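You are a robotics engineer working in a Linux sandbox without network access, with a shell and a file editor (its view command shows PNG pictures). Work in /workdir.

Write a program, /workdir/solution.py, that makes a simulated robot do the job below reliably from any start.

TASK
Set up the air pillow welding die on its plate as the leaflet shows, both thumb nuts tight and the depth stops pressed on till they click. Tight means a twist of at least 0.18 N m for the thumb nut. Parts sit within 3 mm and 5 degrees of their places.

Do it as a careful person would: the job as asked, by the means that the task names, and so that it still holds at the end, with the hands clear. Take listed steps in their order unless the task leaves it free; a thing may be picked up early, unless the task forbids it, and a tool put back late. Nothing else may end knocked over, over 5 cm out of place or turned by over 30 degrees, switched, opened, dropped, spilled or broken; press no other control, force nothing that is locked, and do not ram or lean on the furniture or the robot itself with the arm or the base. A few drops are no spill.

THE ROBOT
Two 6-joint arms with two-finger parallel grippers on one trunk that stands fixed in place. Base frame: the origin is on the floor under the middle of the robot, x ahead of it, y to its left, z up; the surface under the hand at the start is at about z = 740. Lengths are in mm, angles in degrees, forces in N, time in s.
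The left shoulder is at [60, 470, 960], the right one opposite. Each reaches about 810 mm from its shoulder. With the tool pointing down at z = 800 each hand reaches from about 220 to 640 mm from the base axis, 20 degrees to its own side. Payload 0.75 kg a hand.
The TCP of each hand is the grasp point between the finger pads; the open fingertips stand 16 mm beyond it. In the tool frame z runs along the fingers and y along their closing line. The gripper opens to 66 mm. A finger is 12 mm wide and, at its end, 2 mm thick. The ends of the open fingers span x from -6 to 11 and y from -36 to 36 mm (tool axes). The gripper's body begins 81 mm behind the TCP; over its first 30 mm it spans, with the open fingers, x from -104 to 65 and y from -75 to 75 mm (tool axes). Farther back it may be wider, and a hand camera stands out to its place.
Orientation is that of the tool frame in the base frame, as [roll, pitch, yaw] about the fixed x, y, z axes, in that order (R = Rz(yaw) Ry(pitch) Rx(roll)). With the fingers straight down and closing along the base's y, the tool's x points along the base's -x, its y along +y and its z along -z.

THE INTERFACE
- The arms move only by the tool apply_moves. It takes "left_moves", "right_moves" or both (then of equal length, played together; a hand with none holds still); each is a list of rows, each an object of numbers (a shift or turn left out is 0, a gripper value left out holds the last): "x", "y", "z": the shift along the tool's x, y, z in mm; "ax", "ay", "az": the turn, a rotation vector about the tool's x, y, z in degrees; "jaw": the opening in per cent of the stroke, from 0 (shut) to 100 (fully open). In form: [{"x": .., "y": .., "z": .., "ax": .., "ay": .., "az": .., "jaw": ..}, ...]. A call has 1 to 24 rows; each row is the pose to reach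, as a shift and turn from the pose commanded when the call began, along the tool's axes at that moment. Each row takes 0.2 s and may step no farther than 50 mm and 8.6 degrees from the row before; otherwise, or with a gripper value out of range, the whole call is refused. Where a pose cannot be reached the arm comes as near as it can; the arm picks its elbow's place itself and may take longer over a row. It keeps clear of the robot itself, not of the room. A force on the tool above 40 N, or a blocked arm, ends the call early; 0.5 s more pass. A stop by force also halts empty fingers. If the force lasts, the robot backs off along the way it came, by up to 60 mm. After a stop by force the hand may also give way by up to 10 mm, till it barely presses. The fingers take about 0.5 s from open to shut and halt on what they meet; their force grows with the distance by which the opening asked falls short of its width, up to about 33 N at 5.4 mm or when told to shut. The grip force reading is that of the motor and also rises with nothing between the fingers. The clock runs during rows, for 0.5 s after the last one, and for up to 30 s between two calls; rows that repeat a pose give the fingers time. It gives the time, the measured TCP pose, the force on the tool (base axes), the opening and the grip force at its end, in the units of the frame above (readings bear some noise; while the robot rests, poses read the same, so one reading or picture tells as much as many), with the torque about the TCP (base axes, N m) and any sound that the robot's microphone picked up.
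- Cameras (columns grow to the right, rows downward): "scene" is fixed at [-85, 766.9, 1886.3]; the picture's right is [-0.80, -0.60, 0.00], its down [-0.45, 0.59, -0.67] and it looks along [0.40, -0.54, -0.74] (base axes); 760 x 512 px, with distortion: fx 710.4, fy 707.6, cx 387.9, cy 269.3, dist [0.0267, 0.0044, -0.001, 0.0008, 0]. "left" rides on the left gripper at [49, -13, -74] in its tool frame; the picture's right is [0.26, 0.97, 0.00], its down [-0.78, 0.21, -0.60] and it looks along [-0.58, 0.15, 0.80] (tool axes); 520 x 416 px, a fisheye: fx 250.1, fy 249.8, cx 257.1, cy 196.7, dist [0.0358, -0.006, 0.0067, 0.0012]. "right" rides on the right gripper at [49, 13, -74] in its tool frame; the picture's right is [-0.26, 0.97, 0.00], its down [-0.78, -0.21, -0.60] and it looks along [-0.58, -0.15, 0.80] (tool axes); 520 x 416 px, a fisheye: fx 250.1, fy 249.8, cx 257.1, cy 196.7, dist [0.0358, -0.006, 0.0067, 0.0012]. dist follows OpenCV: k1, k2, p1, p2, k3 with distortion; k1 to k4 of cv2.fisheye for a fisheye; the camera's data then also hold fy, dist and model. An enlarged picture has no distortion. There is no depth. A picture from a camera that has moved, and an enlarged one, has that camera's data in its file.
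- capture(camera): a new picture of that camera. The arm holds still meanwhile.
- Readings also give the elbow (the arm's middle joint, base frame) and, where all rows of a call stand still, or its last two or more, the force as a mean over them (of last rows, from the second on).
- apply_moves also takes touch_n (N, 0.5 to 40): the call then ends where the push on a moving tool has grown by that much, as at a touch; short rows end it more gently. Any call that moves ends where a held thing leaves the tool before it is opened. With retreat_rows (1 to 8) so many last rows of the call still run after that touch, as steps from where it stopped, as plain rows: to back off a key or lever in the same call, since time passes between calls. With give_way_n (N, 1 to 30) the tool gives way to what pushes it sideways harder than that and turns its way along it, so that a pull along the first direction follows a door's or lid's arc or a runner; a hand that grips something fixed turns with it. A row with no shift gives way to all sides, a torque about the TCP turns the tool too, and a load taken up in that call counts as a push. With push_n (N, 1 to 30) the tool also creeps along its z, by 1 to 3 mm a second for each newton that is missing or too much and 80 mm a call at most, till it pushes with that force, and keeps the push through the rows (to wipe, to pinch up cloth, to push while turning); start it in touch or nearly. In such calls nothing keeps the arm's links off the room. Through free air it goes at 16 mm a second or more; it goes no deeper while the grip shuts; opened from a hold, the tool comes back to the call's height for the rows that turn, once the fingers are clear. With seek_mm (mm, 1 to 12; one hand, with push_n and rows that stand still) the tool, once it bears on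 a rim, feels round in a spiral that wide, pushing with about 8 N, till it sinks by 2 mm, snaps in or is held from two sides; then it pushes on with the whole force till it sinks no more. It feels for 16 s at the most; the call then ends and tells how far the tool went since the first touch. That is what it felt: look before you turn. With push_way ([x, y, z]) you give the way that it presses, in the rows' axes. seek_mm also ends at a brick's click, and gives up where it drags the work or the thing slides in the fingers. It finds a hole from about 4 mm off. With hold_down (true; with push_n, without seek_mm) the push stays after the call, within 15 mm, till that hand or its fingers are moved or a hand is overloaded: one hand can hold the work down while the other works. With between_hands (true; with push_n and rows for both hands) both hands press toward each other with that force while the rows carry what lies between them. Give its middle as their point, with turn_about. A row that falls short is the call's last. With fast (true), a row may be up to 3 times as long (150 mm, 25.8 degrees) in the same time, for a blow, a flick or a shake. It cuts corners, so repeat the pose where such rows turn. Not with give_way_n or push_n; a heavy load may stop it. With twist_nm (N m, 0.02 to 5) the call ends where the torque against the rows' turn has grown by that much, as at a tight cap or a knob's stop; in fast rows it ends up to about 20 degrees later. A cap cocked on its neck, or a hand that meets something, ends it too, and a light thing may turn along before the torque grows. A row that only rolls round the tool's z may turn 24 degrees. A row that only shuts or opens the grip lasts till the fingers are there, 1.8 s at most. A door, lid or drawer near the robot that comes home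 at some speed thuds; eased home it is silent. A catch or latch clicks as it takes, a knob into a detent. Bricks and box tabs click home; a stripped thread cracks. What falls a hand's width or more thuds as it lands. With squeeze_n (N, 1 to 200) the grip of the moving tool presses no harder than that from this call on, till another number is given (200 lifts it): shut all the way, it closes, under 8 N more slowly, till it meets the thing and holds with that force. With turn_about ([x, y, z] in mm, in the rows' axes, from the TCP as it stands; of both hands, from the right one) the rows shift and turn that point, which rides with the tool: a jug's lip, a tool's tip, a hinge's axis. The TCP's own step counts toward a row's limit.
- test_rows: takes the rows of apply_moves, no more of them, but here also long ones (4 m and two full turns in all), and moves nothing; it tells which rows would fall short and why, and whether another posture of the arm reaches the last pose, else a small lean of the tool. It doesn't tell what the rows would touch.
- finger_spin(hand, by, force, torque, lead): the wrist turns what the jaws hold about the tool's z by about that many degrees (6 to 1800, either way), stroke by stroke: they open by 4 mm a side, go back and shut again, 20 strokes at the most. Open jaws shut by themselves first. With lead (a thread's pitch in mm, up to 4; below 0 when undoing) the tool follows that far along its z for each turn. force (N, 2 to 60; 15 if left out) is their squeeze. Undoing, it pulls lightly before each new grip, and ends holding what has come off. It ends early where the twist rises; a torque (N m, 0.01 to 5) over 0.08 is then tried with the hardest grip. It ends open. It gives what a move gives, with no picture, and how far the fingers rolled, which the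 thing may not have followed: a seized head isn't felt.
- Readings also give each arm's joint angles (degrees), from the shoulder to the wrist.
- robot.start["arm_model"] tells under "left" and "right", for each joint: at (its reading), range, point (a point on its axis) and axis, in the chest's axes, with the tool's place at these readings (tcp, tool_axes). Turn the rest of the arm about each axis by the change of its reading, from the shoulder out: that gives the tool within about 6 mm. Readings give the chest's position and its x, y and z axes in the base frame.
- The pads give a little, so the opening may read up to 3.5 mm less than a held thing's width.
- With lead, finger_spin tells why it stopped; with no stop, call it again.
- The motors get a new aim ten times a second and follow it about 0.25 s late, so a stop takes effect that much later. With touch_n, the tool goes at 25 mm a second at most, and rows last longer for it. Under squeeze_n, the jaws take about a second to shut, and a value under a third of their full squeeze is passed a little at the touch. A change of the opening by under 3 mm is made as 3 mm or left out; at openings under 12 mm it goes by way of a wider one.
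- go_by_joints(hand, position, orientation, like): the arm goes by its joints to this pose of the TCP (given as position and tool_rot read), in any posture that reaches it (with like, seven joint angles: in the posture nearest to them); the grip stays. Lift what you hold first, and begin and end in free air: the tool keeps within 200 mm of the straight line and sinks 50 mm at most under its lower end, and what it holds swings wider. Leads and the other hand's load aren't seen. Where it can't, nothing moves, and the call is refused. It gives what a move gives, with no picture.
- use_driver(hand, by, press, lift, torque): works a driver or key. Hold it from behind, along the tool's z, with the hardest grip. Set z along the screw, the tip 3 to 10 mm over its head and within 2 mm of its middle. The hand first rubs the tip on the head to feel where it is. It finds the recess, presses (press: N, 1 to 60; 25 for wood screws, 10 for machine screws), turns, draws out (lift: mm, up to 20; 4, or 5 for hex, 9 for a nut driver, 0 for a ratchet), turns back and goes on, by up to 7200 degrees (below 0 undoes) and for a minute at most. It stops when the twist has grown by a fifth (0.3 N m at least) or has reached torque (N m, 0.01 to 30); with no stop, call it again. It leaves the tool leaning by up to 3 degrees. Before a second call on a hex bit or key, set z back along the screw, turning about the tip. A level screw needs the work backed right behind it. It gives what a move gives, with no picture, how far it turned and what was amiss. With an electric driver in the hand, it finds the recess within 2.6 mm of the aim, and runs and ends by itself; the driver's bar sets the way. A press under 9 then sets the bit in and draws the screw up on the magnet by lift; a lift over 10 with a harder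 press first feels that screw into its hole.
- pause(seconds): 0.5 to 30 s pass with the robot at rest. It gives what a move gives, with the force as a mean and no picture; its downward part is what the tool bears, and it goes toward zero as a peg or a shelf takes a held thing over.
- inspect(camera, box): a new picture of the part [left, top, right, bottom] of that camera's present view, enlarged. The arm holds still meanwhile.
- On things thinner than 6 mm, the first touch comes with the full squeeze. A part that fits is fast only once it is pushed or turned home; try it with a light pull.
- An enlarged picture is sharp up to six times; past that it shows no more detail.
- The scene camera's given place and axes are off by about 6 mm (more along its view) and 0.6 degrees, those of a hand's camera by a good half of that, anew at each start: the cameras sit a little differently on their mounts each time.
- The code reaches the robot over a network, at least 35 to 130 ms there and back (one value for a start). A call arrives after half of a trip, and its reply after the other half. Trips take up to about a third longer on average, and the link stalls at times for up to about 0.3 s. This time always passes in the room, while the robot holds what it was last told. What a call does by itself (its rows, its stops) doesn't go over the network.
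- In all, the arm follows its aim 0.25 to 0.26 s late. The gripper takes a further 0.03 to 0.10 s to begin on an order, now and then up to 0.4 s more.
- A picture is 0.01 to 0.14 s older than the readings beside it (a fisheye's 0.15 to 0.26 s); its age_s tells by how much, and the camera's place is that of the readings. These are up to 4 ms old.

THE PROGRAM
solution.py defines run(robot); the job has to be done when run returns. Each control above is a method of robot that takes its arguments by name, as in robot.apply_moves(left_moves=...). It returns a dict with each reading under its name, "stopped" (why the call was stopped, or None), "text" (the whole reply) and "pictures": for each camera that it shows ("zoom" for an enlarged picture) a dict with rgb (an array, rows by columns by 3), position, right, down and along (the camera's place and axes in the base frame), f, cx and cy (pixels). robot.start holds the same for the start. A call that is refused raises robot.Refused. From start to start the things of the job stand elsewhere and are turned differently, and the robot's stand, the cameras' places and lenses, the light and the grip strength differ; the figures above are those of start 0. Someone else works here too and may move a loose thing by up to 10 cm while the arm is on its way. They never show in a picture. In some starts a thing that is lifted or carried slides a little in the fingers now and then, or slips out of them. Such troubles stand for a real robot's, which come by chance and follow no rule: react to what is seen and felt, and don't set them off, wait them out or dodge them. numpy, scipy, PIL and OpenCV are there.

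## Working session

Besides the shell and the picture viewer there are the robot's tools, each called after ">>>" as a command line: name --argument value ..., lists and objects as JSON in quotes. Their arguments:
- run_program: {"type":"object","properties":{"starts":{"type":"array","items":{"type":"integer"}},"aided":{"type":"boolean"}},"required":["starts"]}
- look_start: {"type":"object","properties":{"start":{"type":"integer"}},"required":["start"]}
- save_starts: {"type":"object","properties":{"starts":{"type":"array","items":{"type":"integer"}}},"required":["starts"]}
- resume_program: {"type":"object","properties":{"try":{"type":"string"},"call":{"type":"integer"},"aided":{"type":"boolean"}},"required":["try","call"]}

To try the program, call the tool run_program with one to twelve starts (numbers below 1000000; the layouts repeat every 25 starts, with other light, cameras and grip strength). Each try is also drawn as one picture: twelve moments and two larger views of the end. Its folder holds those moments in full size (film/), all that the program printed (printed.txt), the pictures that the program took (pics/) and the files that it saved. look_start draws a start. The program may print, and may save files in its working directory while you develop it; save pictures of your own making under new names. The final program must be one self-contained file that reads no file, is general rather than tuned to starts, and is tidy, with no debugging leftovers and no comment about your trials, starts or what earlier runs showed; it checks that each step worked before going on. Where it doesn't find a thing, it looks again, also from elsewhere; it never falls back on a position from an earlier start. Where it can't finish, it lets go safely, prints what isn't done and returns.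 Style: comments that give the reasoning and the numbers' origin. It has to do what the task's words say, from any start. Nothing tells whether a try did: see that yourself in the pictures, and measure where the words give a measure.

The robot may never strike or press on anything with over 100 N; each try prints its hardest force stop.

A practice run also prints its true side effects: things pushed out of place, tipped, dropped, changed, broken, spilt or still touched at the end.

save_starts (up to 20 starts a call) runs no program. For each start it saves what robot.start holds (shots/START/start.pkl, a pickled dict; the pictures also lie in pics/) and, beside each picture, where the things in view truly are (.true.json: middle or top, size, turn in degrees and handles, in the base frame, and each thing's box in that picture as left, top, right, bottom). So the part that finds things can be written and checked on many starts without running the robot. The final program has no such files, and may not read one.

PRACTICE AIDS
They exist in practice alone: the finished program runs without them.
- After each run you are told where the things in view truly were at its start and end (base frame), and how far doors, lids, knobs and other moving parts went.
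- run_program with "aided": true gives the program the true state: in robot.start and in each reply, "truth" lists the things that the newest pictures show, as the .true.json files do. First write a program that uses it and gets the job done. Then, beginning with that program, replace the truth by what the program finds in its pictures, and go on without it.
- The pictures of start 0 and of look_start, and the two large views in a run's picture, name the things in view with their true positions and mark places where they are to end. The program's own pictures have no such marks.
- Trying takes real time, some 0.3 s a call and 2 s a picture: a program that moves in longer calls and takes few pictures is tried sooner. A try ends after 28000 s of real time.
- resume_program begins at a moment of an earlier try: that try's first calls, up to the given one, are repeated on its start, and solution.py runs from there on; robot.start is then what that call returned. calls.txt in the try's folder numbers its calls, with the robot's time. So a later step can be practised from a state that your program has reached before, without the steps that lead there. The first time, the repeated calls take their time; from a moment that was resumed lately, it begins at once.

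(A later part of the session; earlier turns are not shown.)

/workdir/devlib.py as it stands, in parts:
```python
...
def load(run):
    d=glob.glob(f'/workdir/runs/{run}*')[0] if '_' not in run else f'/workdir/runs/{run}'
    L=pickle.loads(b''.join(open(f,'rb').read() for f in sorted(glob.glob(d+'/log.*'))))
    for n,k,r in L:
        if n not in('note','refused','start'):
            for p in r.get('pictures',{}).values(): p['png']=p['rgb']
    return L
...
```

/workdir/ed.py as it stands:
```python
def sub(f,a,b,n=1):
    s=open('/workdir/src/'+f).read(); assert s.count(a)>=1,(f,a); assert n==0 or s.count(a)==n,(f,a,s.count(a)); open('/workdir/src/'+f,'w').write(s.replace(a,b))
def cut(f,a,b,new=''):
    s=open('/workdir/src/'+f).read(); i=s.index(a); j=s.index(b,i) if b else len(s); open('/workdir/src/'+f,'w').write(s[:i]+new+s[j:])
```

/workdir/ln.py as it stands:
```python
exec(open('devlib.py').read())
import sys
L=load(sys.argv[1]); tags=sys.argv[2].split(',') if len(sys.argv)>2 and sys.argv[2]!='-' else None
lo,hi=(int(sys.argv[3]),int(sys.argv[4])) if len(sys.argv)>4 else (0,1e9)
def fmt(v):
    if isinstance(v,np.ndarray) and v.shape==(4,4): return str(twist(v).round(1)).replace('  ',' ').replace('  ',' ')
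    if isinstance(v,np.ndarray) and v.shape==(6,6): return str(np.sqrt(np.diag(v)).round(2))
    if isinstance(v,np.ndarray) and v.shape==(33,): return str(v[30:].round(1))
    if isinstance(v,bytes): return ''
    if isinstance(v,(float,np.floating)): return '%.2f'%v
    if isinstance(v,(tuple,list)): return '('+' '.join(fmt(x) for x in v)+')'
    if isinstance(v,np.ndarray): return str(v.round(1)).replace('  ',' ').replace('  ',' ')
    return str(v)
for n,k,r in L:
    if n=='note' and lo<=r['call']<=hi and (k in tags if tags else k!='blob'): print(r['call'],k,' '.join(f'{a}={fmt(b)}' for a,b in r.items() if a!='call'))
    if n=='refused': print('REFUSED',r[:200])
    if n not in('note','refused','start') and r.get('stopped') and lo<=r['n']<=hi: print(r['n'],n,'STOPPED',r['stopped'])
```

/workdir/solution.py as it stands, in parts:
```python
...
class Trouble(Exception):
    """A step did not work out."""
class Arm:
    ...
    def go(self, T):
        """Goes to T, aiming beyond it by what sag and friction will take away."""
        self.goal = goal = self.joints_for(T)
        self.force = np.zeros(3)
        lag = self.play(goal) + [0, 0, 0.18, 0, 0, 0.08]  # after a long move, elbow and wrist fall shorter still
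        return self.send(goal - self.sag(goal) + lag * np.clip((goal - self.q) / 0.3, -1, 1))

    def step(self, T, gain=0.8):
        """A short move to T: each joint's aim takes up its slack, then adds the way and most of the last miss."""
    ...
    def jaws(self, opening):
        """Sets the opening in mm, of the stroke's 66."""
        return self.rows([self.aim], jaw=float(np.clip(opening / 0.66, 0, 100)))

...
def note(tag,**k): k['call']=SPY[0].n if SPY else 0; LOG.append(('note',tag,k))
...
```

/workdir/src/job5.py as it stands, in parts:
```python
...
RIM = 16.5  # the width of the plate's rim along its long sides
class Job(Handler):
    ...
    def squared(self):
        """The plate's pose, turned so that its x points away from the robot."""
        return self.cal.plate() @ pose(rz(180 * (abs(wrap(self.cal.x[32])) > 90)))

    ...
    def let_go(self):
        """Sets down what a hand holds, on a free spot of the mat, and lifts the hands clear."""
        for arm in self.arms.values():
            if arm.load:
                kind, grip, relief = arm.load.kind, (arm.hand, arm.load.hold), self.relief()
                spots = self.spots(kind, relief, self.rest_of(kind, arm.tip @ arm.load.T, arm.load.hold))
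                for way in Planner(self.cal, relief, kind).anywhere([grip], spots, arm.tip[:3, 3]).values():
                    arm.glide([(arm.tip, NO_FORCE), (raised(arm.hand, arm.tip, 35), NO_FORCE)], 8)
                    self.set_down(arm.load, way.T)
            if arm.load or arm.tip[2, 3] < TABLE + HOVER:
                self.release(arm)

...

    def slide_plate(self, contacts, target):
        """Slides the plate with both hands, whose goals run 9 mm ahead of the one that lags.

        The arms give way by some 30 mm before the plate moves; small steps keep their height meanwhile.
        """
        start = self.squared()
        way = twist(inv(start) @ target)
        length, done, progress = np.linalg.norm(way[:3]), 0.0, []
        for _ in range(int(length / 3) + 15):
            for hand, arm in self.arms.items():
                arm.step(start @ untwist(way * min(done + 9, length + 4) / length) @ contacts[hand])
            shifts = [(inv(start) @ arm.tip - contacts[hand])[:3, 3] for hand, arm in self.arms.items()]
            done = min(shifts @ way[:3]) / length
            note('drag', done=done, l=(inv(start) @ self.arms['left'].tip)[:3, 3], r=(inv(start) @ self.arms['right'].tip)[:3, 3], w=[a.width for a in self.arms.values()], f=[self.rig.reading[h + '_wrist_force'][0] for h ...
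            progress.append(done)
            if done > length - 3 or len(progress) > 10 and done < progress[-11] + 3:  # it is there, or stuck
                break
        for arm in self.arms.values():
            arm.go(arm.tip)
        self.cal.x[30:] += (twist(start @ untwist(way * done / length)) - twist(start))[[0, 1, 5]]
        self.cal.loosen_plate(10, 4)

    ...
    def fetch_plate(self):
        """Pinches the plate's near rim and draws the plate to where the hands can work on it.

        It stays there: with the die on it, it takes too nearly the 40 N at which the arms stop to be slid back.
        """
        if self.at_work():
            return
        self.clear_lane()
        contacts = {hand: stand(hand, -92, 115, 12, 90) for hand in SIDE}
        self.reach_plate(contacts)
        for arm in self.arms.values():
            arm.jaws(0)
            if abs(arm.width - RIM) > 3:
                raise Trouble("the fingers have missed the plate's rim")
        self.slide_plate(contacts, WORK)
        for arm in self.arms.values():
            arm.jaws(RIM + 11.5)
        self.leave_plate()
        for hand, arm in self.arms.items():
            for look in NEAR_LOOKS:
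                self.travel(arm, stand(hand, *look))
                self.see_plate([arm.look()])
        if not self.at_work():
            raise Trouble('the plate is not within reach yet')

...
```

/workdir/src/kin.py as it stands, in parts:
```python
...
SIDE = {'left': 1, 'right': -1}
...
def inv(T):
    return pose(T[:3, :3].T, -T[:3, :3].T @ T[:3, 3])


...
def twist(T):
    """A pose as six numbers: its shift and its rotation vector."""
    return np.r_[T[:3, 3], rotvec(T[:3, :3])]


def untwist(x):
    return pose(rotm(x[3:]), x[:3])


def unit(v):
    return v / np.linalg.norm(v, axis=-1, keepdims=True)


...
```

```bash
cd /workdir; python ln.py 046_start109 drag,trouble 200 700 | cut -c1-170 | awk 'NR%2==0 || /trouble|STOP/' | head -90; python - <<'E'
import pickle,numpy as np
D=pickle.load(open('seatsum.pk','rb'))
for k,v in D.items():
    print(k,[(x[0][-7:],x[1],round(x[8][2],1),round(x[2],1)) for x in v if x[8][2]<-3])
E
```

```text
204 drag done=110.12 l=[-210.7 116.2 12.3] r=[-202. -110.2 14.9] w=(0.00 18.20) f=(1.10 14.30)
212 drag done=122.46 l=[-214.4 117. 12.6] r=[-217.6 -113.4 14.6] w=(0.00 18.40) f=(5.30 16.30)
220 drag done=126.38 l=[-227.5 117.2 12.4] r=[-218.4 -113.1 14.5] w=(0.00 18.20) f=(5.30 19.40)
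228 drag done=128.26 l=[-228.6 117.1 12.1] r=[-220.2 -112.2 14.5] w=(0.00 18.40) f=(4.50 23.50)
236 drag done=142.25 l=[-234.2 117. 12.6] r=[-241.5 -108.4 13. ] w=(0.00 19.30) f=(5.90 15.50)
244 drag done=159.18 l=[-253. 117. 11.9] r=[-251.1 -108.5 12.8] w=(0.00 19.60) f=(5.40 17.40)
252 drag done=169.46 l=[-265.9 118.4 12.2] r=[-261.4 -109.3 13.1] w=(0.00 19.60) f=(3.70 20.00)
260 drag done=178.20 l=[-278.4 118.5 11.8] r=[-270.1 -110.5 13.5] w=(0.00 20.00) f=(4.40 18.80)
268 drag done=182.23 l=[-281.3 118.2 12. ] r=[-274.2 -110.4 13.3] w=(0.00 19.80) f=(2.80 18.50)
282 trouble text=the plate has not followed the hands
416 drag done=1.12 l=[-108.5 112.8 11.1] r=[ -95.2 -118.6 11.6] w=(16.60 16.60) f=(8.90 -5.90)
424 drag done=1.02 l=[-108.5 112.8 11.1] r=[ -95. -118.6 11.5] w=(16.60 16.60) f=(5.80 -11.60)
432 drag done=0.93 l=[-109.2 113.1 11.2] r=[ -95. -118.6 11.4] w=(16.60 16.60) f=(5.70 -16.80)
440 drag done=0.08 l=[-108.9 114.7 12.1] r=[ -92.9 -116.5 11.5] w=(16.60 16.60) f=(6.60 -5.50)
448 drag done=-0.62 l=[-108.5 114.1 12. ] r=[ -92.2 -116.8 11.6] w=(16.60 16.60) f=(-6.10 -0.40)
462 trouble text=the plate has not followed the hands
556 drag done=0.14 l=[-106.2 113.7 11.4] r=[ -94.5 -118.7 11.3] w=(16.60 16.60) f=(10.40 -7.90)
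564 drag done=0.21 l=[-107. 114.2 11.3] r=[ -94.4 -118.5 11.3] w=(16.60 16.60) f=(1.70 -7.70)
572 drag done=0.02 l=[-106.8 114.2 11.4] r=[ -94.2 -118.5 11.2] w=(16.60 16.60) f=(2.00 -10.00)
580 drag done=0.06 l=[-106.7 114.6 11.4] r=[ -94. -118.1 11. ] w=(16.60 16.60) f=(1.60 -14.40)
588 drag done=0.33 l=[-106.1 114.9 11.6] r=[ -93.8 -117.2 10.8] w=(16.60 16.60) f=(3.70 -16.50)
corner [('start38', 1, np.float64(-6.2), np.float64(-1.2)), ('start66', 2, np.float64(-4.0), np.float64(-0.7)), ('start66', 3, np.float64(-4.8), np.float64(0.9)), ('start76', 2, np.float64(-3.2), np.float64(0.9)), ('start81', 1, np.float64(-4.4), np.float64(-1.3)), ('start92', 3, np.float64(-6.9), np.float64(0.3)), ('start94', 1, np.float64(-3.6), np.float64(0.6)), ('tart117', 2, np.float64(-6.1), np.float64(2.9))]
long [('start39', 4, np.float64(-8.8), np.float64(-3.4))]
short []
ring [('start76', 8, np.float64(-3.6), np.float64(1.3)), ('tart104', 8, np.float64(-3.9), np.float64(1.8))]
button []
bar []
nut [('start94', 14, np.float64(-3.2), np.float64(1.4))]
```

```bash
cd /workdir; python - <<'E'
exec(open('ed.py').read())
cut('job5.py','''        start = self.squared()
        way = twist(inv(start) @ target)''','''        for arm in self.arms.values():
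            arm.go(arm.tip)
        self.cal.x[30:]''','''        start = self.squared()
        way = twist(inv(start) @ target)
        paths = np.array([((target - start) @ contacts[hand])[:3, 3] for hand in self.arms])
        length, done, progress = np.linalg.norm(paths, axis=1).max(), 0.0, []
        for _ in range(int(length / 3) + 15):
            for hand, arm in self.arms.items():
                arm.step(start @ untwist(way * min(done + 9, length + 4) / length) @ contacts[hand])
            shifts = np.array([(arm.tip - start @ contacts[hand])[:3, 3] for hand, arm in self.arms.items()])
            done = length * min(((shifts * unit(paths)).sum(1) + 9) / np.linalg.norm(paths, axis=1)) - 9
            note('drag', done=done, l=(inv(start) @ self.arms['left'].tip)[:3, 3], r=(inv(start) @ self.arms['right'].tip)[:3, 3], w=[a.width for a in self.arms.values()], f=[self.rig.reading[h + '_wrist_force'][0] for h in SIDE])  # dev
            progress.append(done)
            stuck = len(progress) > 10 and done < progress[-11] + 3
            if done > length - 3 or stuck or not self.holds_plate():  # one hand alone would turn the plate
                break
''')
sub('job5.py','''    def slide_plate(self, contacts, target):''','''    def holds_plate(self):
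        return all(abs(arm.width - RIM) < 3 for arm in self.arms.values())

    def slide_plate(self, contacts, target):''')
sub('job5.py','''            arm.jaws(0)
            if abs(arm.width - RIM) > 3:
                raise Trouble("the fingers have missed the plate's rim")
''','''            arm.jaws(0)
        if not self.holds_plate():
            raise Trouble("the fingers have missed the plate's rim")
''')
E
grep -n "def unit" -A3 src/kin.py; cat mk.sh; sh mk.sh; python -c "import ast;ast.parse(open('solution.py').read())"; cat exp.py | head -20
```

```text
79:def unit(v):
80-    return v / np.linalg.norm(v, axis=-1, keepdims=True)
81-
82-
cd /workdir; cat src/kin.py src/vis.py src/core.py $(ls src/job*.py 2>/dev/null) src/dev.py ${1:-exp.py} > solution.py; python -c "import solution"
def exp(robot): whole_job(robot)
```

>>> run_program --starts '[117,109,125,126,127,128,131,132,133,135,137,140]'

```text
start 117: the program ran to its end; ended at 1335 s after 1139 calls; force stops 0; side effects: none; picture: runs/047_start117/film.png
truly, at the start (base frame, mm): die plate middle [555.0, 0.0, 759.0], turned -90.0 degrees; corner rule middle [362.0, 255.0, 757.0], turned -65.0 degrees; corner rule middle [480.0, 338.0, 757.0], turned -4.0 degrees; corner rule middle [429.0, -390.0, 757.0], turned -112.0 degrees; corner rule middle [496.0, -433.0, 757.0], turned 116.0 degrees; long rule middle [540.0, 238.0, 757.0], turned 4.0 degrees; short rule middle [484.0, -218.0, 757.0], turned 3.0 degrees; clamp bar middle [459.0, -277.0, 745.0], turned -87.0 degrees; long rule middle [540.0, 292.0, 757.0], turned -2.0 degrees; short rule middle [611.0, -234.0, 757.0], turned 14.0 degrees; clamp bar middle [493.0, -324.0, 745.0], turned -90.0 degrees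; valve ring middle [422.0, 361.0, 753.0], turned -59.0 degrees; quilting button middle [509.0, 463.0, 753.0], turned -116.0 degrees; quilting button middle [673.0, 214.0, 753.0], turned -70.0 degrees; quilting button middle [686.0, -191.0, 753.0], turned -84.0 degrees; thumb nut middle [736.0, 302.0, 747.0], turned -105.0 degrees
truly, at the end (base frame, mm): die plate middle [359.0, 2.0, 759.0], turned -89.0 degrees; corner rule middle [424.0, 124.0, 767.0], turned 1.0 degrees; corner rule middle [291.0, 123.0, 767.0], turned 91.0 degrees; corner rule middle [426.0, -118.0, 767.0], turned -89.0 degrees; corner rule middle [294.0, -120.0, 767.0], turned -179.0 degrees; long rule middle [283.0, 2.0, 767.0], turned -89.0 degrees; short rule middle [359.0, -128.0, 767.0], turned 1.0 degrees; clamp bar middle [359.0, -53.0, 763.0], turned 91.0 degrees; long rule middle [433.0, 5.0, 767.0], turned 91.0 degrees; short rule middle [357.0, 132.0, 767.0], turned 1.0 degrees; clamp bar middle [358.0, 57.0, 763.0], turned -89.0 degrees; valve ring middle [331.0, 101.0, 771.0], turned 28.0 degrees; quilting button middle [359.0, 2.0, 771.0], turned -150.0 degrees; quilting button middle [401.0, 3.0, 771.0], turned -34.0 degrees; quilting button middle [317.0, 2.0, 771.0], turned 57.0 degrees; thumb nut middle [358.0, 57.0, 775.0], turned 107.0 degrees
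Trouble: a bar is not where it was.
The die is set up.

start 109: the program ran to its end; ended at 1391 s after 1184 calls; force stops 0; side effects: none; picture: runs/047_start109/film.png
truly, at the start (base frame, mm): die plate middle [555.0, 0.0, 759.0], turned -90.0 degrees; corner rule middle [420.0, 366.0, 757.0], turned -110.0 degrees; corner rule middle [564.0, 333.0, 757.0], turned 1.0 degrees; corner rule middle [388.0, -270.0, 757.0], turned -112.0 degrees; corner rule middle [530.0, -443.0, 757.0], turned 112.0 degrees; long rule middle [473.0, 223.0, 757.0], turned -13.0 degrees; short rule middle [443.0, -210.0, 757.0], turned -6.0 degrees; clamp bar middle [506.0, -296.0, 745.0], turned -89.0 degrees; long rule middle [552.0, 280.0, 757.0], turned 0.0 degrees; short rule middle [666.0, -244.0, 757.0], turned 7.0 degrees; clamp bar middle [499.0, -370.0, 745.0], turned -107.0 degrees; valve ring middle [554.0, 438.0, 753.0], turned -88.0 degrees; quilting button middle [469.0, 323.0, 753.0], turned -84.0 degrees; quilting button middle [698.0, 217.0, 753.0], turned -123.0 degrees; quilting button middle [546.0, -222.0, 753.0], turned -90.0 degrees; thumb nut middle [629.0, 331.0, 747.0], turned -120.0 degrees
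truly, at the end (base frame, mm): die plate middle [364.0, 4.0, 759.0], turned -89.0 degrees; corner rule middle [295.0, 124.0, 767.0], turned 91.0 degrees; corner rule middle [427.0, 126.0, 767.0], turned 1.0 degrees; corner rule middle [433.0, -116.0, 767.0], turned -89.0 degrees; corner rule middle [300.0, -119.0, 767.0], turned -179.0 degrees; long rule middle [438.0, 5.0, 767.0], turned 91.0 degrees; short rule middle [361.0, 134.0, 767.0], turned -179.0 degrees; clamp bar middle [364.0, -52.0, 763.0], turned -89.0 degrees; long rule middle [288.0, 4.0, 767.0], turned -89.0 degrees; short rule middle [366.0, -126.0, 767.0], turned 1.0 degrees; clamp bar middle [362.0, 58.0, 763.0], turned 91.0 degrees; valve ring middle [335.0, 103.0, 771.0], turned -26.0 degrees; quilting button middle [406.0, 5.0, 771.0], turned 52.0 degrees; quilting button middle [322.0, 3.0, 771.0], turned 89.0 degrees; quilting button middle [364.0, 4.0, 771.0], turned 20.0 degrees; thumb nut middle [362.0, 59.0, 775.0], turned 62.0 degrees
Trouble: the fingers have missed a bar.
The die is set up.

start 125: the program ran to its end; ended at 1440 s after 1199 calls; force stops 0; side effects: none; picture: runs/047_start125/film.png
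truly, at the start (base frame, mm): die plate middle [555.0, 0.0, 759.0], turned -90.0 degrees; corner rule middle [470.0, 357.0, 757.0], turned -83.0 degrees; corner rule middle [578.0, 342.0, 757.0], turned -13.0 degrees; corner rule middle [389.0, -290.0, 757.0], turned -99.0 degrees; corner rule middle [526.0, -422.0, 757.0], turned 62.0 degrees; long rule middle [526.0, 221.0, 757.0], turned -5.0 degrees; short rule middle [466.0, -229.0, 757.0], turned -1.0 degrees; clamp bar middle [513.0, -283.0, 745.0], turned -97.0 degrees; long rule middle [569.0, 277.0, 757.0], turned -4.0 degrees; short rule middle [639.0, -233.0, 757.0], turned 1.0 degrees; clamp bar middle [527.0, -368.0, 745.0], turned -86.0 degrees; valve ring middle [663.0, 440.0, 753.0], turned -81.0 degrees; quilting button middle [394.0, 428.0, 753.0], turned -82.0 degrees; quilting button middle [745.0, 223.0, 753.0], turned -77.0 degrees; quilting button middle [656.0, -323.0, 753.0], turned -120.0 degrees; thumb nut middle [741.0, 272.0, 747.0], turned -87.0 degrees
truly, at the end (base frame, mm): die plate middle [359.0, 1.0, 759.0], turned -89.0 degrees; corner rule middle [423.0, 123.0, 767.0], turned 1.0 degrees; corner rule middle [290.0, 121.0, 767.0], turned 91.0 degrees; corner rule middle [294.0, -122.0, 767.0], turned -179.0 degrees; corner rule middle [427.0, -119.0, 767.0], turned -89.0 degrees; long rule middle [433.0, 3.0, 767.0], turned 91.0 degrees; short rule middle [359.0, -130.0, 767.0], turned 1.0 degrees; clamp bar middle [359.0, -54.0, 763.0], turned -89.0 degrees; long rule middle [283.0, -1.0, 767.0], turned -89.0 degrees; short rule middle [357.0, 131.0, 767.0], turned 1.0 degrees; clamp bar middle [358.0, 56.0, 763.0], turned -89.0 degrees; valve ring middle [331.0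, 100.0, 771.0], turned 64.0 degrees; quilting button middle [358.0, 1.0, 771.0], turned 140.0 degrees; quilting button middle [317.0, 0.0, 771.0], turned 4.0 degrees; quilting button middle [400.0, 1.0, 771.0], turned -116.0 degrees; thumb nut middle [358.0, 56.0, 775.0], turned -55.0 degrees
Trouble: a corner is not where it was.
The die is set up.

start 126: the program ran to its end; ended at 1543 s after 1253 calls; force stops 0; side effects: none; picture: runs/047_start126/film.png
truly, at the start (base frame, mm): die plate middle [555.0, 0.0, 759.0], turned -90.0 degrees; corner rule middle [383.0, 369.0, 757.0], turned -58.0 degrees; corner rule middle [537.0, 356.0, 757.0], turned 14.0 degrees; corner rule middle [446.0, -384.0, 757.0], turned -87.0 degrees; corner rule middle [543.0, -428.0, 757.0], turned 66.0 degrees; long rule middle [572.0, 236.0, 757.0], turned -3.0 degrees; short rule middle [424.0, -213.0, 757.0], turned 1.0 degrees; clamp bar middle [450.0, -274.0, 745.0], turned -69.0 degrees; long rule middle [504.0, 297.0, 757.0], turned -1.0 degrees; short rule middle [611.0, -227.0, 757.0], turned 6.0 degrees; clamp bar middle [525.0, -335.0, 745.0], turned -90.0 degrees; quilting button middle [474.0, 426.0, 753.0], turned -88.0 degrees; quilting button middle [695.0, 145.0, 753.0], turned -86.0 degrees; quilting button middle [618.0, -289.0, 753.0], turned -123.0 degrees; thumb nut middle [682.0, 340.0, 747.0], turned -123.0 degrees; depth stop middle [685.0, 292.0, 752.0], turned -97.0 degrees
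truly, at the end (base frame, mm): die plate middle [361.0, -3.0, 759.0], turned -90.0 degrees; corner rule middle [427.0, 119.0, 767.0], turned 0.0 degrees; corner rule middle [295.0, 119.0, 767.0], turned 90.0 degrees; corner rule middle [294.0, -124.0, 767.0], turned 180.0 degrees; corner rule middle [427.0, -124.0, 767.0], turned -90.0 degrees; long rule middle [286.0, -2.0, 767.0], turned -90.0 degrees; short rule middle [360.0, 128.0, 767.0], turned -180.0 degrees; clamp bar middle [361.0, 53.0, 763.0], turned 90.0 degrees; long rule middle [436.0, -1.0, 767.0], turned 90.0 degrees; short rule middle [359.0, -133.0, 767.0], turned 0.0 degrees; clamp bar middle [360.0, -58.0, 763.0], turned -90.0 degrees; valve ring middle [335.0, 97.0, 771.0], turned -55.0 degrees; quilting button middle [361.0, -2.0, 771.0], turned -72.0 degrees; quilting button middle [319.0, -3.0, 771.0], turned -69.0 degrees; quilting button middle [403.0, -3.0, 771.0], turned -84.0 degrees; thumb nut middle [361.0, 52.0, 775.0], turned 22.0 degrees
Trouble: a corner has slipped out of the fingers.
Trouble: a button has slipped out of the fingers.
The die is set up.

start 127: the program ran to its end; ended at 1263 s after 1095 calls; force stops 0; side effects: none; picture: runs/047_start127/film.png
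truly, at the start (base frame, mm): die plate middle [555.0, 0.0, 759.0], turned -90.0 degrees; corner rule middle [359.0, 232.0, 757.0], turned -67.0 degrees; corner rule middle [577.0, 340.0, 757.0], turned -6.0 degrees; corner rule middle [358.0, -326.0, 757.0], turned -57.0 degrees; corner rule middle [587.0, -414.0, 757.0], turned 59.0 degrees; long rule middle [564.0, 225.0, 757.0], turned 1.0 degrees; short rule middle [450.0, -223.0, 757.0], turned 20.0 degrees; clamp bar middle [596.0, -224.0, 745.0], turned -86.0 degrees; long rule middle [565.0, 292.0, 757.0], turned 2.0 degrees; short rule middle [729.0, -171.0, 757.0], turned -12.0 degrees; clamp bar middle [532.0, -276.0, 745.0], turned -90.0 degrees; valve ring middle [539.0, 429.0, 753.0], turned -98.0 degrees; quilting button middle [450.0, 414.0, 753.0], turned -99.0 degrees; quilting button middle [705.0, 244.0, 753.0], turned -83.0 degrees; quilting button middle [635.0, -311.0, 753.0], turned -58.0 degrees; thumb nut middle [699.0, 315.0, 747.0], turned -95.0 degrees
truly, at the end (base frame, mm): die plate middle [357.0, 0.0, 759.0], turned -90.0 degrees; corner rule middle [423.0, 121.0, 767.0], turned 0.0 degrees; corner rule middle [290.0, 121.0, 767.0], turned 90.0 degrees; corner rule middle [290.0, -122.0, 767.0], turned 180.0 degrees; corner rule middle [423.0, -122.0, 767.0], turned -90.0 degrees; long rule middle [281.0, 1.0, 767.0], turned -90.0 degrees; short rule middle [356.0, 130.0, 767.0], turned 180.0 degrees; clamp bar middle [356.0, -56.0, 763.0], turned -90.0 degrees; long rule middle [431.0, -1.0, 767.0], turned 90.0 degrees; short rule middle [357.0, -130.0, 767.0], turned 180.0 degrees; clamp bar middle [356.0, 54.0, 763.0], turned 90.0 degrees; valve ring middle [331.0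, 99.0, 771.0], turned -150.0 degrees; quilting button middle [357.0, 0.0, 771.0], turned -150.0 degrees; quilting button middle [315.0, 0.0, 771.0], turned 131.0 degrees; quilting button middle [399.0, -1.0, 771.0], turned -17.0 degrees; thumb nut middle [357.0, 55.0, 775.0], turned -41.0 degrees
The die is set up.

start 128: the program ran to its end; ended at 1579 s after 1322 calls; force stops 0; side effects: none; picture: runs/047_start128/film.png
truly, at the start (base frame, mm): die plate middle [555.0, 0.0, 759.0], turned -90.0 degrees; corner rule middle [364.0, 252.0, 757.0], turned -61.0 degrees; corner rule middle [523.0, 348.0, 757.0], turned -21.0 degrees; corner rule middle [399.0, -345.0, 757.0], turned -111.0 degrees; corner rule middle [522.0, -405.0, 757.0], turned 96.0 degrees; long rule middle [518.0, 225.0, 757.0], turned 8.0 degrees; short rule middle [454.0, -236.0, 757.0], turned -5.0 degrees; clamp bar middle [430.0, -280.0, 745.0], turned -89.0 degrees; long rule middle [559.0, 295.0, 757.0], turned -2.0 degrees; short rule middle [604.0, -219.0, 757.0], turned -3.0 degrees; clamp bar middle [533.0, -328.0, 745.0], turned -99.0 degrees; valve ring middle [622.0, 420.0, 753.0], turned -80.0 degrees; quilting button middle [598.0, 371.0, 753.0], turned -60.0 degrees; quilting button middle [745.0, 258.0, 753.0], turned -77.0 degrees; quilting button middle [656.0, -337.0, 753.0], turned -90.0 degrees; thumb nut middle [742.0, 310.0, 747.0], turned -64.0 degrees
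truly, at the end (base frame, mm): die plate middle [363.0, 1.0, 759.0], turned -89.0 degrees; corner rule middle [295.0, 122.0, 767.0], turned 91.0 degrees; corner rule middle [428.0, 123.0, 767.0], turned 1.0 degrees; corner rule middle [298.0, -121.0, 767.0], turned -179.0 degrees; corner rule middle [430.0, -119.0, 767.0], turned -89.0 degrees; long rule middle [288.0, 1.0, 767.0], turned -89.0 degrees; short rule middle [362.0, 131.0, 767.0], turned -179.0 degrees; clamp bar middle [363.0, -54.0, 763.0], turned 91.0 degrees; long rule middle [438.0, 4.0, 767.0], turned 91.0 degrees; short rule middle [363.0, -129.0, 767.0], turned 1.0 degrees; clamp bar middle [362.0, 56.0, 763.0], turned 91.0 degrees; valve ring middle [336.0, 99.0, 771.0], turned 85.0 degrees; quilting button middle [363.0, 1.0, 771.0], turned -28.0 degrees; quilting button middle [321.0, 1.0, 771.0], turned 174.0 degrees; quilting button middle [405.0, 2.0, 771.0], turned -39.0 degrees; thumb nut middle [362.0, 56.0, 775.0], turned 138.0 degrees
Trouble: a button has slipped out of the fingers.
Trouble: a bar has slipped out of the fingers.
The die is set up.

start 131: the program ran to its end; ended at 1226 s after 1077 calls; force stops 0; side effects: none; picture: runs/047_start131/film.png
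truly, at the start (base frame, mm): die plate middle [555.0, 0.0, 759.0], turned -90.0 degrees; corner rule middle [410.0, 362.0, 757.0], turned -96.0 degrees; corner rule middle [506.0, 350.0, 757.0], turned -11.0 degrees; corner rule middle [594.0, -447.0, 757.0], turned -90.0 degrees; corner rule middle [451.0, -429.0, 757.0], turned 58.0 degrees; long rule middle [502.0, 234.0, 757.0], turned -8.0 degrees; short rule middle [509.0, -213.0, 757.0], turned -4.0 degrees; clamp bar middle [460.0, -283.0, 745.0], turned -80.0 degrees; long rule middle [554.0, 294.0, 757.0], turned 5.0 degrees; short rule middle [641.0, -232.0, 757.0], turned 2.0 degrees; clamp bar middle [435.0, -345.0, 745.0], turned -81.0 degrees; valve ring middle [579.0, 350.0, 753.0], turned -113.0 degrees; quilting button middle [348.0, 329.0, 753.0], turned -123.0 degrees; quilting button middle [631.0, 227.0, 753.0], turned -88.0 degrees; quilting button middle [557.0, -351.0, 753.0], turned -126.0 degrees; thumb nut middle [688.0, 169.0, 747.0], turned -84.0 degrees
truly, at the end (base frame, mm): die plate middle [359.0, 2.0, 759.0], turned -89.0 degrees; corner rule middle [424.0, 124.0, 767.0], turned 1.0 degrees; corner rule middle [291.0, 122.0, 767.0], turned 91.0 degrees; corner rule middle [427.0, -118.0, 767.0], turned -89.0 degrees; corner rule middle [294.0, -120.0, 767.0], turned -179.0 degrees; long rule middle [434.0, 4.0, 767.0], turned 91.0 degrees; short rule middle [359.0, -128.0, 767.0], turned 1.0 degrees; clamp bar middle [358.0, 57.0, 763.0], turned -89.0 degrees; long rule middle [284.0, 2.0, 767.0], turned -89.0 degrees; short rule middle [358.0, 132.0, 767.0], turned 1.0 degrees; clamp bar middle [359.0, -53.0, 763.0], turned -89.0 degrees; valve ring middle [331.0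, 101.0, 771.0], turned 133.0 degrees; quilting button middle [359.0, 2.0, 771.0], turned -107.0 degrees; quilting button middle [317.0, 2.0, 771.0], turned 103.0 degrees; quilting button middle [401.0, 2.0, 771.0], turned -114.0 degrees; thumb nut middle [358.0, 57.0, 775.0], turned 117.0 degrees
The die is set up.

start 132: the program ran to its end; ended at 1244 s after 1080 calls; force stops 0; side effects: none; picture: runs/047_start132/film.png
truly, at the start (base frame, mm): die plate middle [555.0, 0.0, 759.0], turned -90.0 degrees; corner rule middle [430.0, 360.0, 757.0], turned -71.0 degrees; corner rule middle [514.0, 365.0, 757.0], turned -3.0 degrees; corner rule middle [383.0, -406.0, 757.0], turned -109.0 degrees; corner rule middle [644.0, -427.0, 757.0], turned 111.0 degrees; long rule middle [500.0, 242.0, 757.0], turned -5.0 degrees; short rule middle [398.0, -228.0, 757.0], turned -23.0 degrees; clamp bar middle [505.0, -281.0, 745.0], turned -92.0 degrees; long rule middle [573.0, 302.0, 757.0], turned 3.0 degrees; short rule middle [604.0, -206.0, 757.0], turned 7.0 degrees; clamp bar middle [448.0, -345.0, 745.0], turned -88.0 degrees; valve ring middle [626.0, 427.0, 753.0], turned -122.0 degrees; quilting button middle [346.0, 277.0, 753.0], turned -76.0 degrees; quilting button middle [647.0, 224.0, 753.0], turned -128.0 degrees; quilting button middle [657.0, -336.0, 753.0], turned -68.0 degrees; thumb nut middle [728.0, 279.0, 747.0], turned -64.0 degrees
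truly, at the end (base frame, mm): die plate middle [360.0, -1.0, 759.0], turned -90.0 degrees; corner rule middle [426.0, 120.0, 767.0], turned 0.0 degrees; corner rule middle [294.0, 120.0, 767.0], turned 90.0 degrees; corner rule middle [293.0, -122.0, 767.0], turned 180.0 degrees; corner rule middle [426.0, -122.0, 767.0], turned -90.0 degrees; long rule middle [435.0, -3.0, 767.0], turned 90.0 degrees; short rule middle [360.0, 129.0, 767.0], turned 180.0 degrees; clamp bar middle [359.0, -57.0, 763.0], turned 90.0 degrees; long rule middle [285.0, -2.0, 767.0], turned -90.0 degrees; short rule middle [360.0, -131.0, 767.0], turned 0.0 degrees; clamp bar middle [359.0, 53.0, 763.0], turned 90.0 degrees; valve ring middle [334.0, 98.0, 771.0], turned 38.0 degrees; quilting button middle [359.0, -1.0, 771.0], turned -175.0 degrees; quilting button middle [318.0, -1.0, 771.0], turned 58.0 degrees; quilting button middle [402.0, -1.0, 771.0], turned -28.0 degrees; thumb nut middle [360.0, 54.0, 775.0], turned -29.0 degrees
The die is set up.

start 133: the program ran to its end; ended at 1338 s after 1166 calls; force stops 0; side effects: none; picture: runs/047_start133/film.png
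truly, at the start (base frame, mm): die plate middle [555.0, 0.0, 759.0], turned -90.0 degrees; corner rule middle [422.0, 365.0, 757.0], turned -111.0 degrees; corner rule middle [510.0, 342.0, 757.0], turned 2.0 degrees; corner rule middle [416.0, -407.0, 757.0], turned -119.0 degrees; corner rule middle [593.0, -441.0, 757.0], turned 59.0 degrees; long rule middle [555.0, 225.0, 757.0], turned 6.0 degrees; short rule middle [402.0, -224.0, 757.0], turned -22.0 degrees; clamp bar middle [491.0, -297.0, 745.0], turned -89.0 degrees; long rule middle [488.0, 284.0, 757.0], turned -1.0 degrees; short rule middle [665.0, -216.0, 757.0], turned 26.0 degrees; clamp bar middle [531.0, -364.0, 745.0], turned -92.0 degrees; valve ring middle [580.0, 389.0, 753.0], turned -82.0 degrees; quilting button middle [546.0, 433.0, 753.0], turned -71.0 degrees; quilting button middle [726.0, 225.0, 753.0], turned -109.0 degrees; thumb nut middle [729.0, 300.0, 747.0], turned -108.0 degrees; depth stop middle [728.0, 348.0, 752.0], turned -78.0 degrees
truly, at the end (base frame, mm): die plate middle [361.0, 1.0, 759.0], turned -90.0 degrees; corner rule middle [295.0, 122.0, 767.0], turned 90.0 degrees; corner rule middle [428.0, 121.0, 767.0], turned 0.0 degrees; corner rule middle [426.0, -121.0, 767.0], turned 89.0 degrees; corner rule middle [293.0, -120.0, 767.0], turned 180.0 degrees; long rule middle [286.0, 3.0, 767.0], turned -90.0 degrees; short rule middle [361.0, 131.0, 767.0], turned 180.0 degrees; clamp bar middle [360.0, -55.0, 763.0], turned -90.0 degrees; long rule middle [436.0, 1.0, 767.0], turned 90.0 degrees; short rule middle [360.0, -130.0, 767.0], turned 0.0 degrees; clamp bar middle [361.0, 56.0, 763.0], turned 90.0 degrees; valve ring middle [336.0, 100.0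, 771.0], turned -152.0 degrees; quilting button middle [361.0, 1.0, 771.0], turned -172.0 degrees; quilting button middle [319.0, 1.0, 771.0], turned 159.0 degrees; quilting button middle [403.0, 0.0, 771.0], turned -81.0 degrees; thumb nut middle [361.0, 56.0, 775.0], turned 81.0 degrees
The die is set up.

start 135: the program ran to its end; ended at 1256 s after 1106 calls; force stops 0; side effects: none; picture: runs/047_start135/film.png
truly, at the start (base frame, mm): die plate middle [555.0, 0.0, 759.0], turned -90.0 degrees; corner rule middle [453.0, 346.0, 757.0], turned -106.0 degrees; corner rule middle [543.0, 356.0, 757.0], turned -15.0 degrees; corner rule middle [366.0, -298.0, 757.0], turned -72.0 degrees; corner rule middle [583.0, -409.0, 757.0], turned 82.0 degrees; long rule middle [468.0, 252.0, 757.0], turned 0.0 degrees; short rule middle [410.0, -200.0, 757.0], turned -1.0 degrees; clamp bar middle [542.0, -274.0, 745.0], turned -88.0 degrees; long rule middle [535.0, 291.0, 757.0], turned -4.0 degrees; short rule middle [568.0, -211.0, 757.0], turned -12.0 degrees; clamp bar middle [538.0, -314.0, 745.0], turned -90.0 degrees; valve ring middle [542.0, 429.0, 753.0], turned -62.0 degrees; quilting button middle [391.0, 303.0, 753.0], turned -76.0 degrees; quilting button middle [725.0, 216.0, 753.0], turned -89.0 degrees; quilting button middle [758.0, -252.0, 753.0], turned -96.0 degrees; thumb nut middle [704.0, 275.0, 747.0], turned -80.0 degrees
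truly, at the end (base frame, mm): die plate middle [354.0, -4.0, 759.0], turned -89.0 degrees; corner rule middle [419.0, 117.0, 767.0], turned 1.0 degrees; corner rule middle [286.0, 116.0, 767.0], turned 91.0 degrees; corner rule middle [289.0, -126.0, 767.0], turned -179.0 degrees; corner rule middle [421.0, -125.0, 767.0], turned -89.0 degrees; long rule middle [278.0, -4.0, 767.0], turned -89.0 degrees; short rule middle [353.0, -135.0, 767.0], turned 1.0 degrees; clamp bar middle [354.0, -60.0, 763.0], turned 91.0 degrees; long rule middle [428.0, -3.0, 767.0], turned 91.0 degrees; short rule middle [352.0, 126.0, 767.0], turned 1.0 degrees; clamp bar middle [353.0, 51.0, 763.0], turned -89.0 degrees; valve ring middle [326.0, 95.0, 771.0], turned -93.0 degrees; quilting button middle [353.0, -5.0, 771.0], turned 167.0 degrees; quilting button middle [396.0, -4.0, 771.0], turned 67.0 degrees; quilting button middle [312.0, -5.0, 771.0], turned 85.0 degrees; thumb nut middle [353.0, 51.0, 775.0], turned -35.0 degrees
The die is set up.

start 137: the program ran to its end; ended at 1403 s after 1232 calls; force stops 0; side effects: none; picture: runs/047_start137/film.png
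truly, at the start (base frame, mm): die plate middle [555.0, 0.0, 759.0], turned -90.0 degrees; corner rule middle [584.0, 226.0, 757.0], turned -77.0 degrees; corner rule middle [537.0, 344.0, 757.0], turned -36.0 degrees; corner rule middle [390.0, -413.0, 757.0], turned -75.0 degrees; corner rule middle [584.0, -435.0, 757.0], turned 106.0 degrees; long rule middle [445.0, 249.0, 757.0], turned 1.0 degrees; short rule middle [471.0, -225.0, 757.0], turned 24.0 degrees; clamp bar middle [526.0, -295.0, 745.0], turned -91.0 degrees; long rule middle [561.0, 295.0, 757.0], turned 0.0 degrees; short rule middle [687.0, -215.0, 757.0], turned 10.0 degrees; clamp bar middle [536.0, -353.0, 745.0], turned -83.0 degrees; valve ring middle [578.0, 431.0, 753.0], turned -110.0 degrees; quilting button middle [398.0, 437.0, 753.0], turned -125.0 degrees; quilting button middle [656.0, 207.0, 753.0], turned -75.0 degrees; quilting button middle [646.0, -288.0, 753.0], turned -106.0 degrees; thumb nut middle [701.0, 327.0, 747.0], turned -115.0 degrees
truly, at the end (base frame, mm): die plate middle [354.0, 0.0, 759.0], turned -89.0 degrees; corner rule middle [286.0, 121.0, 767.0], turned 91.0 degrees; corner rule middle [419.0, 122.0, 767.0], turned 1.0 degrees; corner rule middle [288.0, -122.0, 767.0], turned -179.0 degrees; corner rule middle [421.0, -121.0, 767.0], turned -89.0 degrees; long rule middle [428.0, 2.0, 767.0], turned 91.0 degrees; short rule middle [354.0, -130.0, 767.0], turned 1.0 degrees; clamp bar middle [354.0, -55.0, 763.0], turned -90.0 degrees; long rule middle [278.0, 1.0, 767.0], turned 91.0 degrees; short rule middle [352.0, 130.0, 767.0], turned 1.0 degrees; clamp bar middle [353.0, 56.0, 763.0], turned 91.0 degrees; valve ring middle [326.0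, 99.0, 771.0], turned 169.0 degrees; quilting button middle [353.0, 0.0, 771.0], turned -48.0 degrees; quilting button middle [312.0, 0.0, 771.0], turned 144.0 degrees; quilting button middle [396.0, 0.0, 771.0], turned -146.0 degrees; thumb nut middle [353.0, 55.0, 775.0], turned 63.0 degrees
Trouble: a long does not go in.
The die is set up.

start 140: the program ran to its end; ended at 1448 s after 1279 calls; force stops 0; side effects: none; picture: runs/047_start140/film.png
truly, at the start (base frame, mm): die plate middle [555.0, 0.0, 759.0], turned -90.0 degrees; corner rule middle [438.0, 357.0, 757.0], turned -119.0 degrees; corner rule middle [517.0, 362.0, 757.0], turned -24.0 degrees; corner rule middle [370.0, -275.0, 757.0], turned -101.0 degrees; corner rule middle [508.0, -410.0, 757.0], turned 128.0 degrees; long rule middle [503.0, 218.0, 757.0], turned 6.0 degrees; short rule middle [493.0, -236.0, 757.0], turned -9.0 degrees; clamp bar middle [506.0, -288.0, 745.0], turned -96.0 degrees; long rule middle [522.0, 280.0, 757.0], turned -6.0 degrees; short rule middle [620.0, -232.0, 757.0], turned 17.0 degrees; clamp bar middle [502.0, -344.0, 745.0], turned -84.0 degrees; valve ring middle [574.0, 450.0, 753.0], turned -83.0 degrees; quilting button middle [578.0, 373.0, 753.0], turned -92.0 degrees; quilting button middle [664.0, 296.0, 753.0], turned -127.0 degrees; quilting button middle [615.0, -316.0, 753.0], turned -105.0 degrees; thumb nut middle [682.0, 340.0, 747.0], turned -102.0 degrees
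truly, at the end (base frame, mm): die plate middle [361.0, 3.0, 759.0], turned -89.0 degrees; corner rule middle [293.0, 124.0, 767.0], turned 91.0 degrees; corner rule middle [426.0, 125.0, 767.0], turned 1.0 degrees; corner rule middle [429.0, -117.0, 767.0], turned -89.0 degrees; corner rule middle [296.0, -119.0, 767.0], turned -179.0 degrees; long rule middle [285.0, 4.0, 767.0], turned -89.0 degrees; short rule middle [358.0, 134.0, 767.0], turned 1.0 degrees; clamp bar middle [361.0, -52.0, 763.0], turned -89.0 degrees; long rule middle [435.0, 5.0, 767.0], turned 91.0 degrees; short rule middle [361.0, -127.0, 767.0], turned 1.0 degrees; clamp bar middle [360.0, 59.0, 763.0], turned 91.0 degrees; valve ring middle [333.0, 102.0, 771.0], turned 2.0 degrees; quilting button middle [361.0, 3.0, 771.0], turned 97.0 degrees; quilting button middle [319.0, 3.0, 771.0], turned 62.0 degrees; quilting button middle [403.0, 4.0, 771.0], turned -66.0 degrees; thumb nut middle [360.0, 58.0, 775.0], turned 10.0 degrees
Trouble: the plate is not within reach yet.
Trouble: a corner is not where it was.
The die is set up.
```

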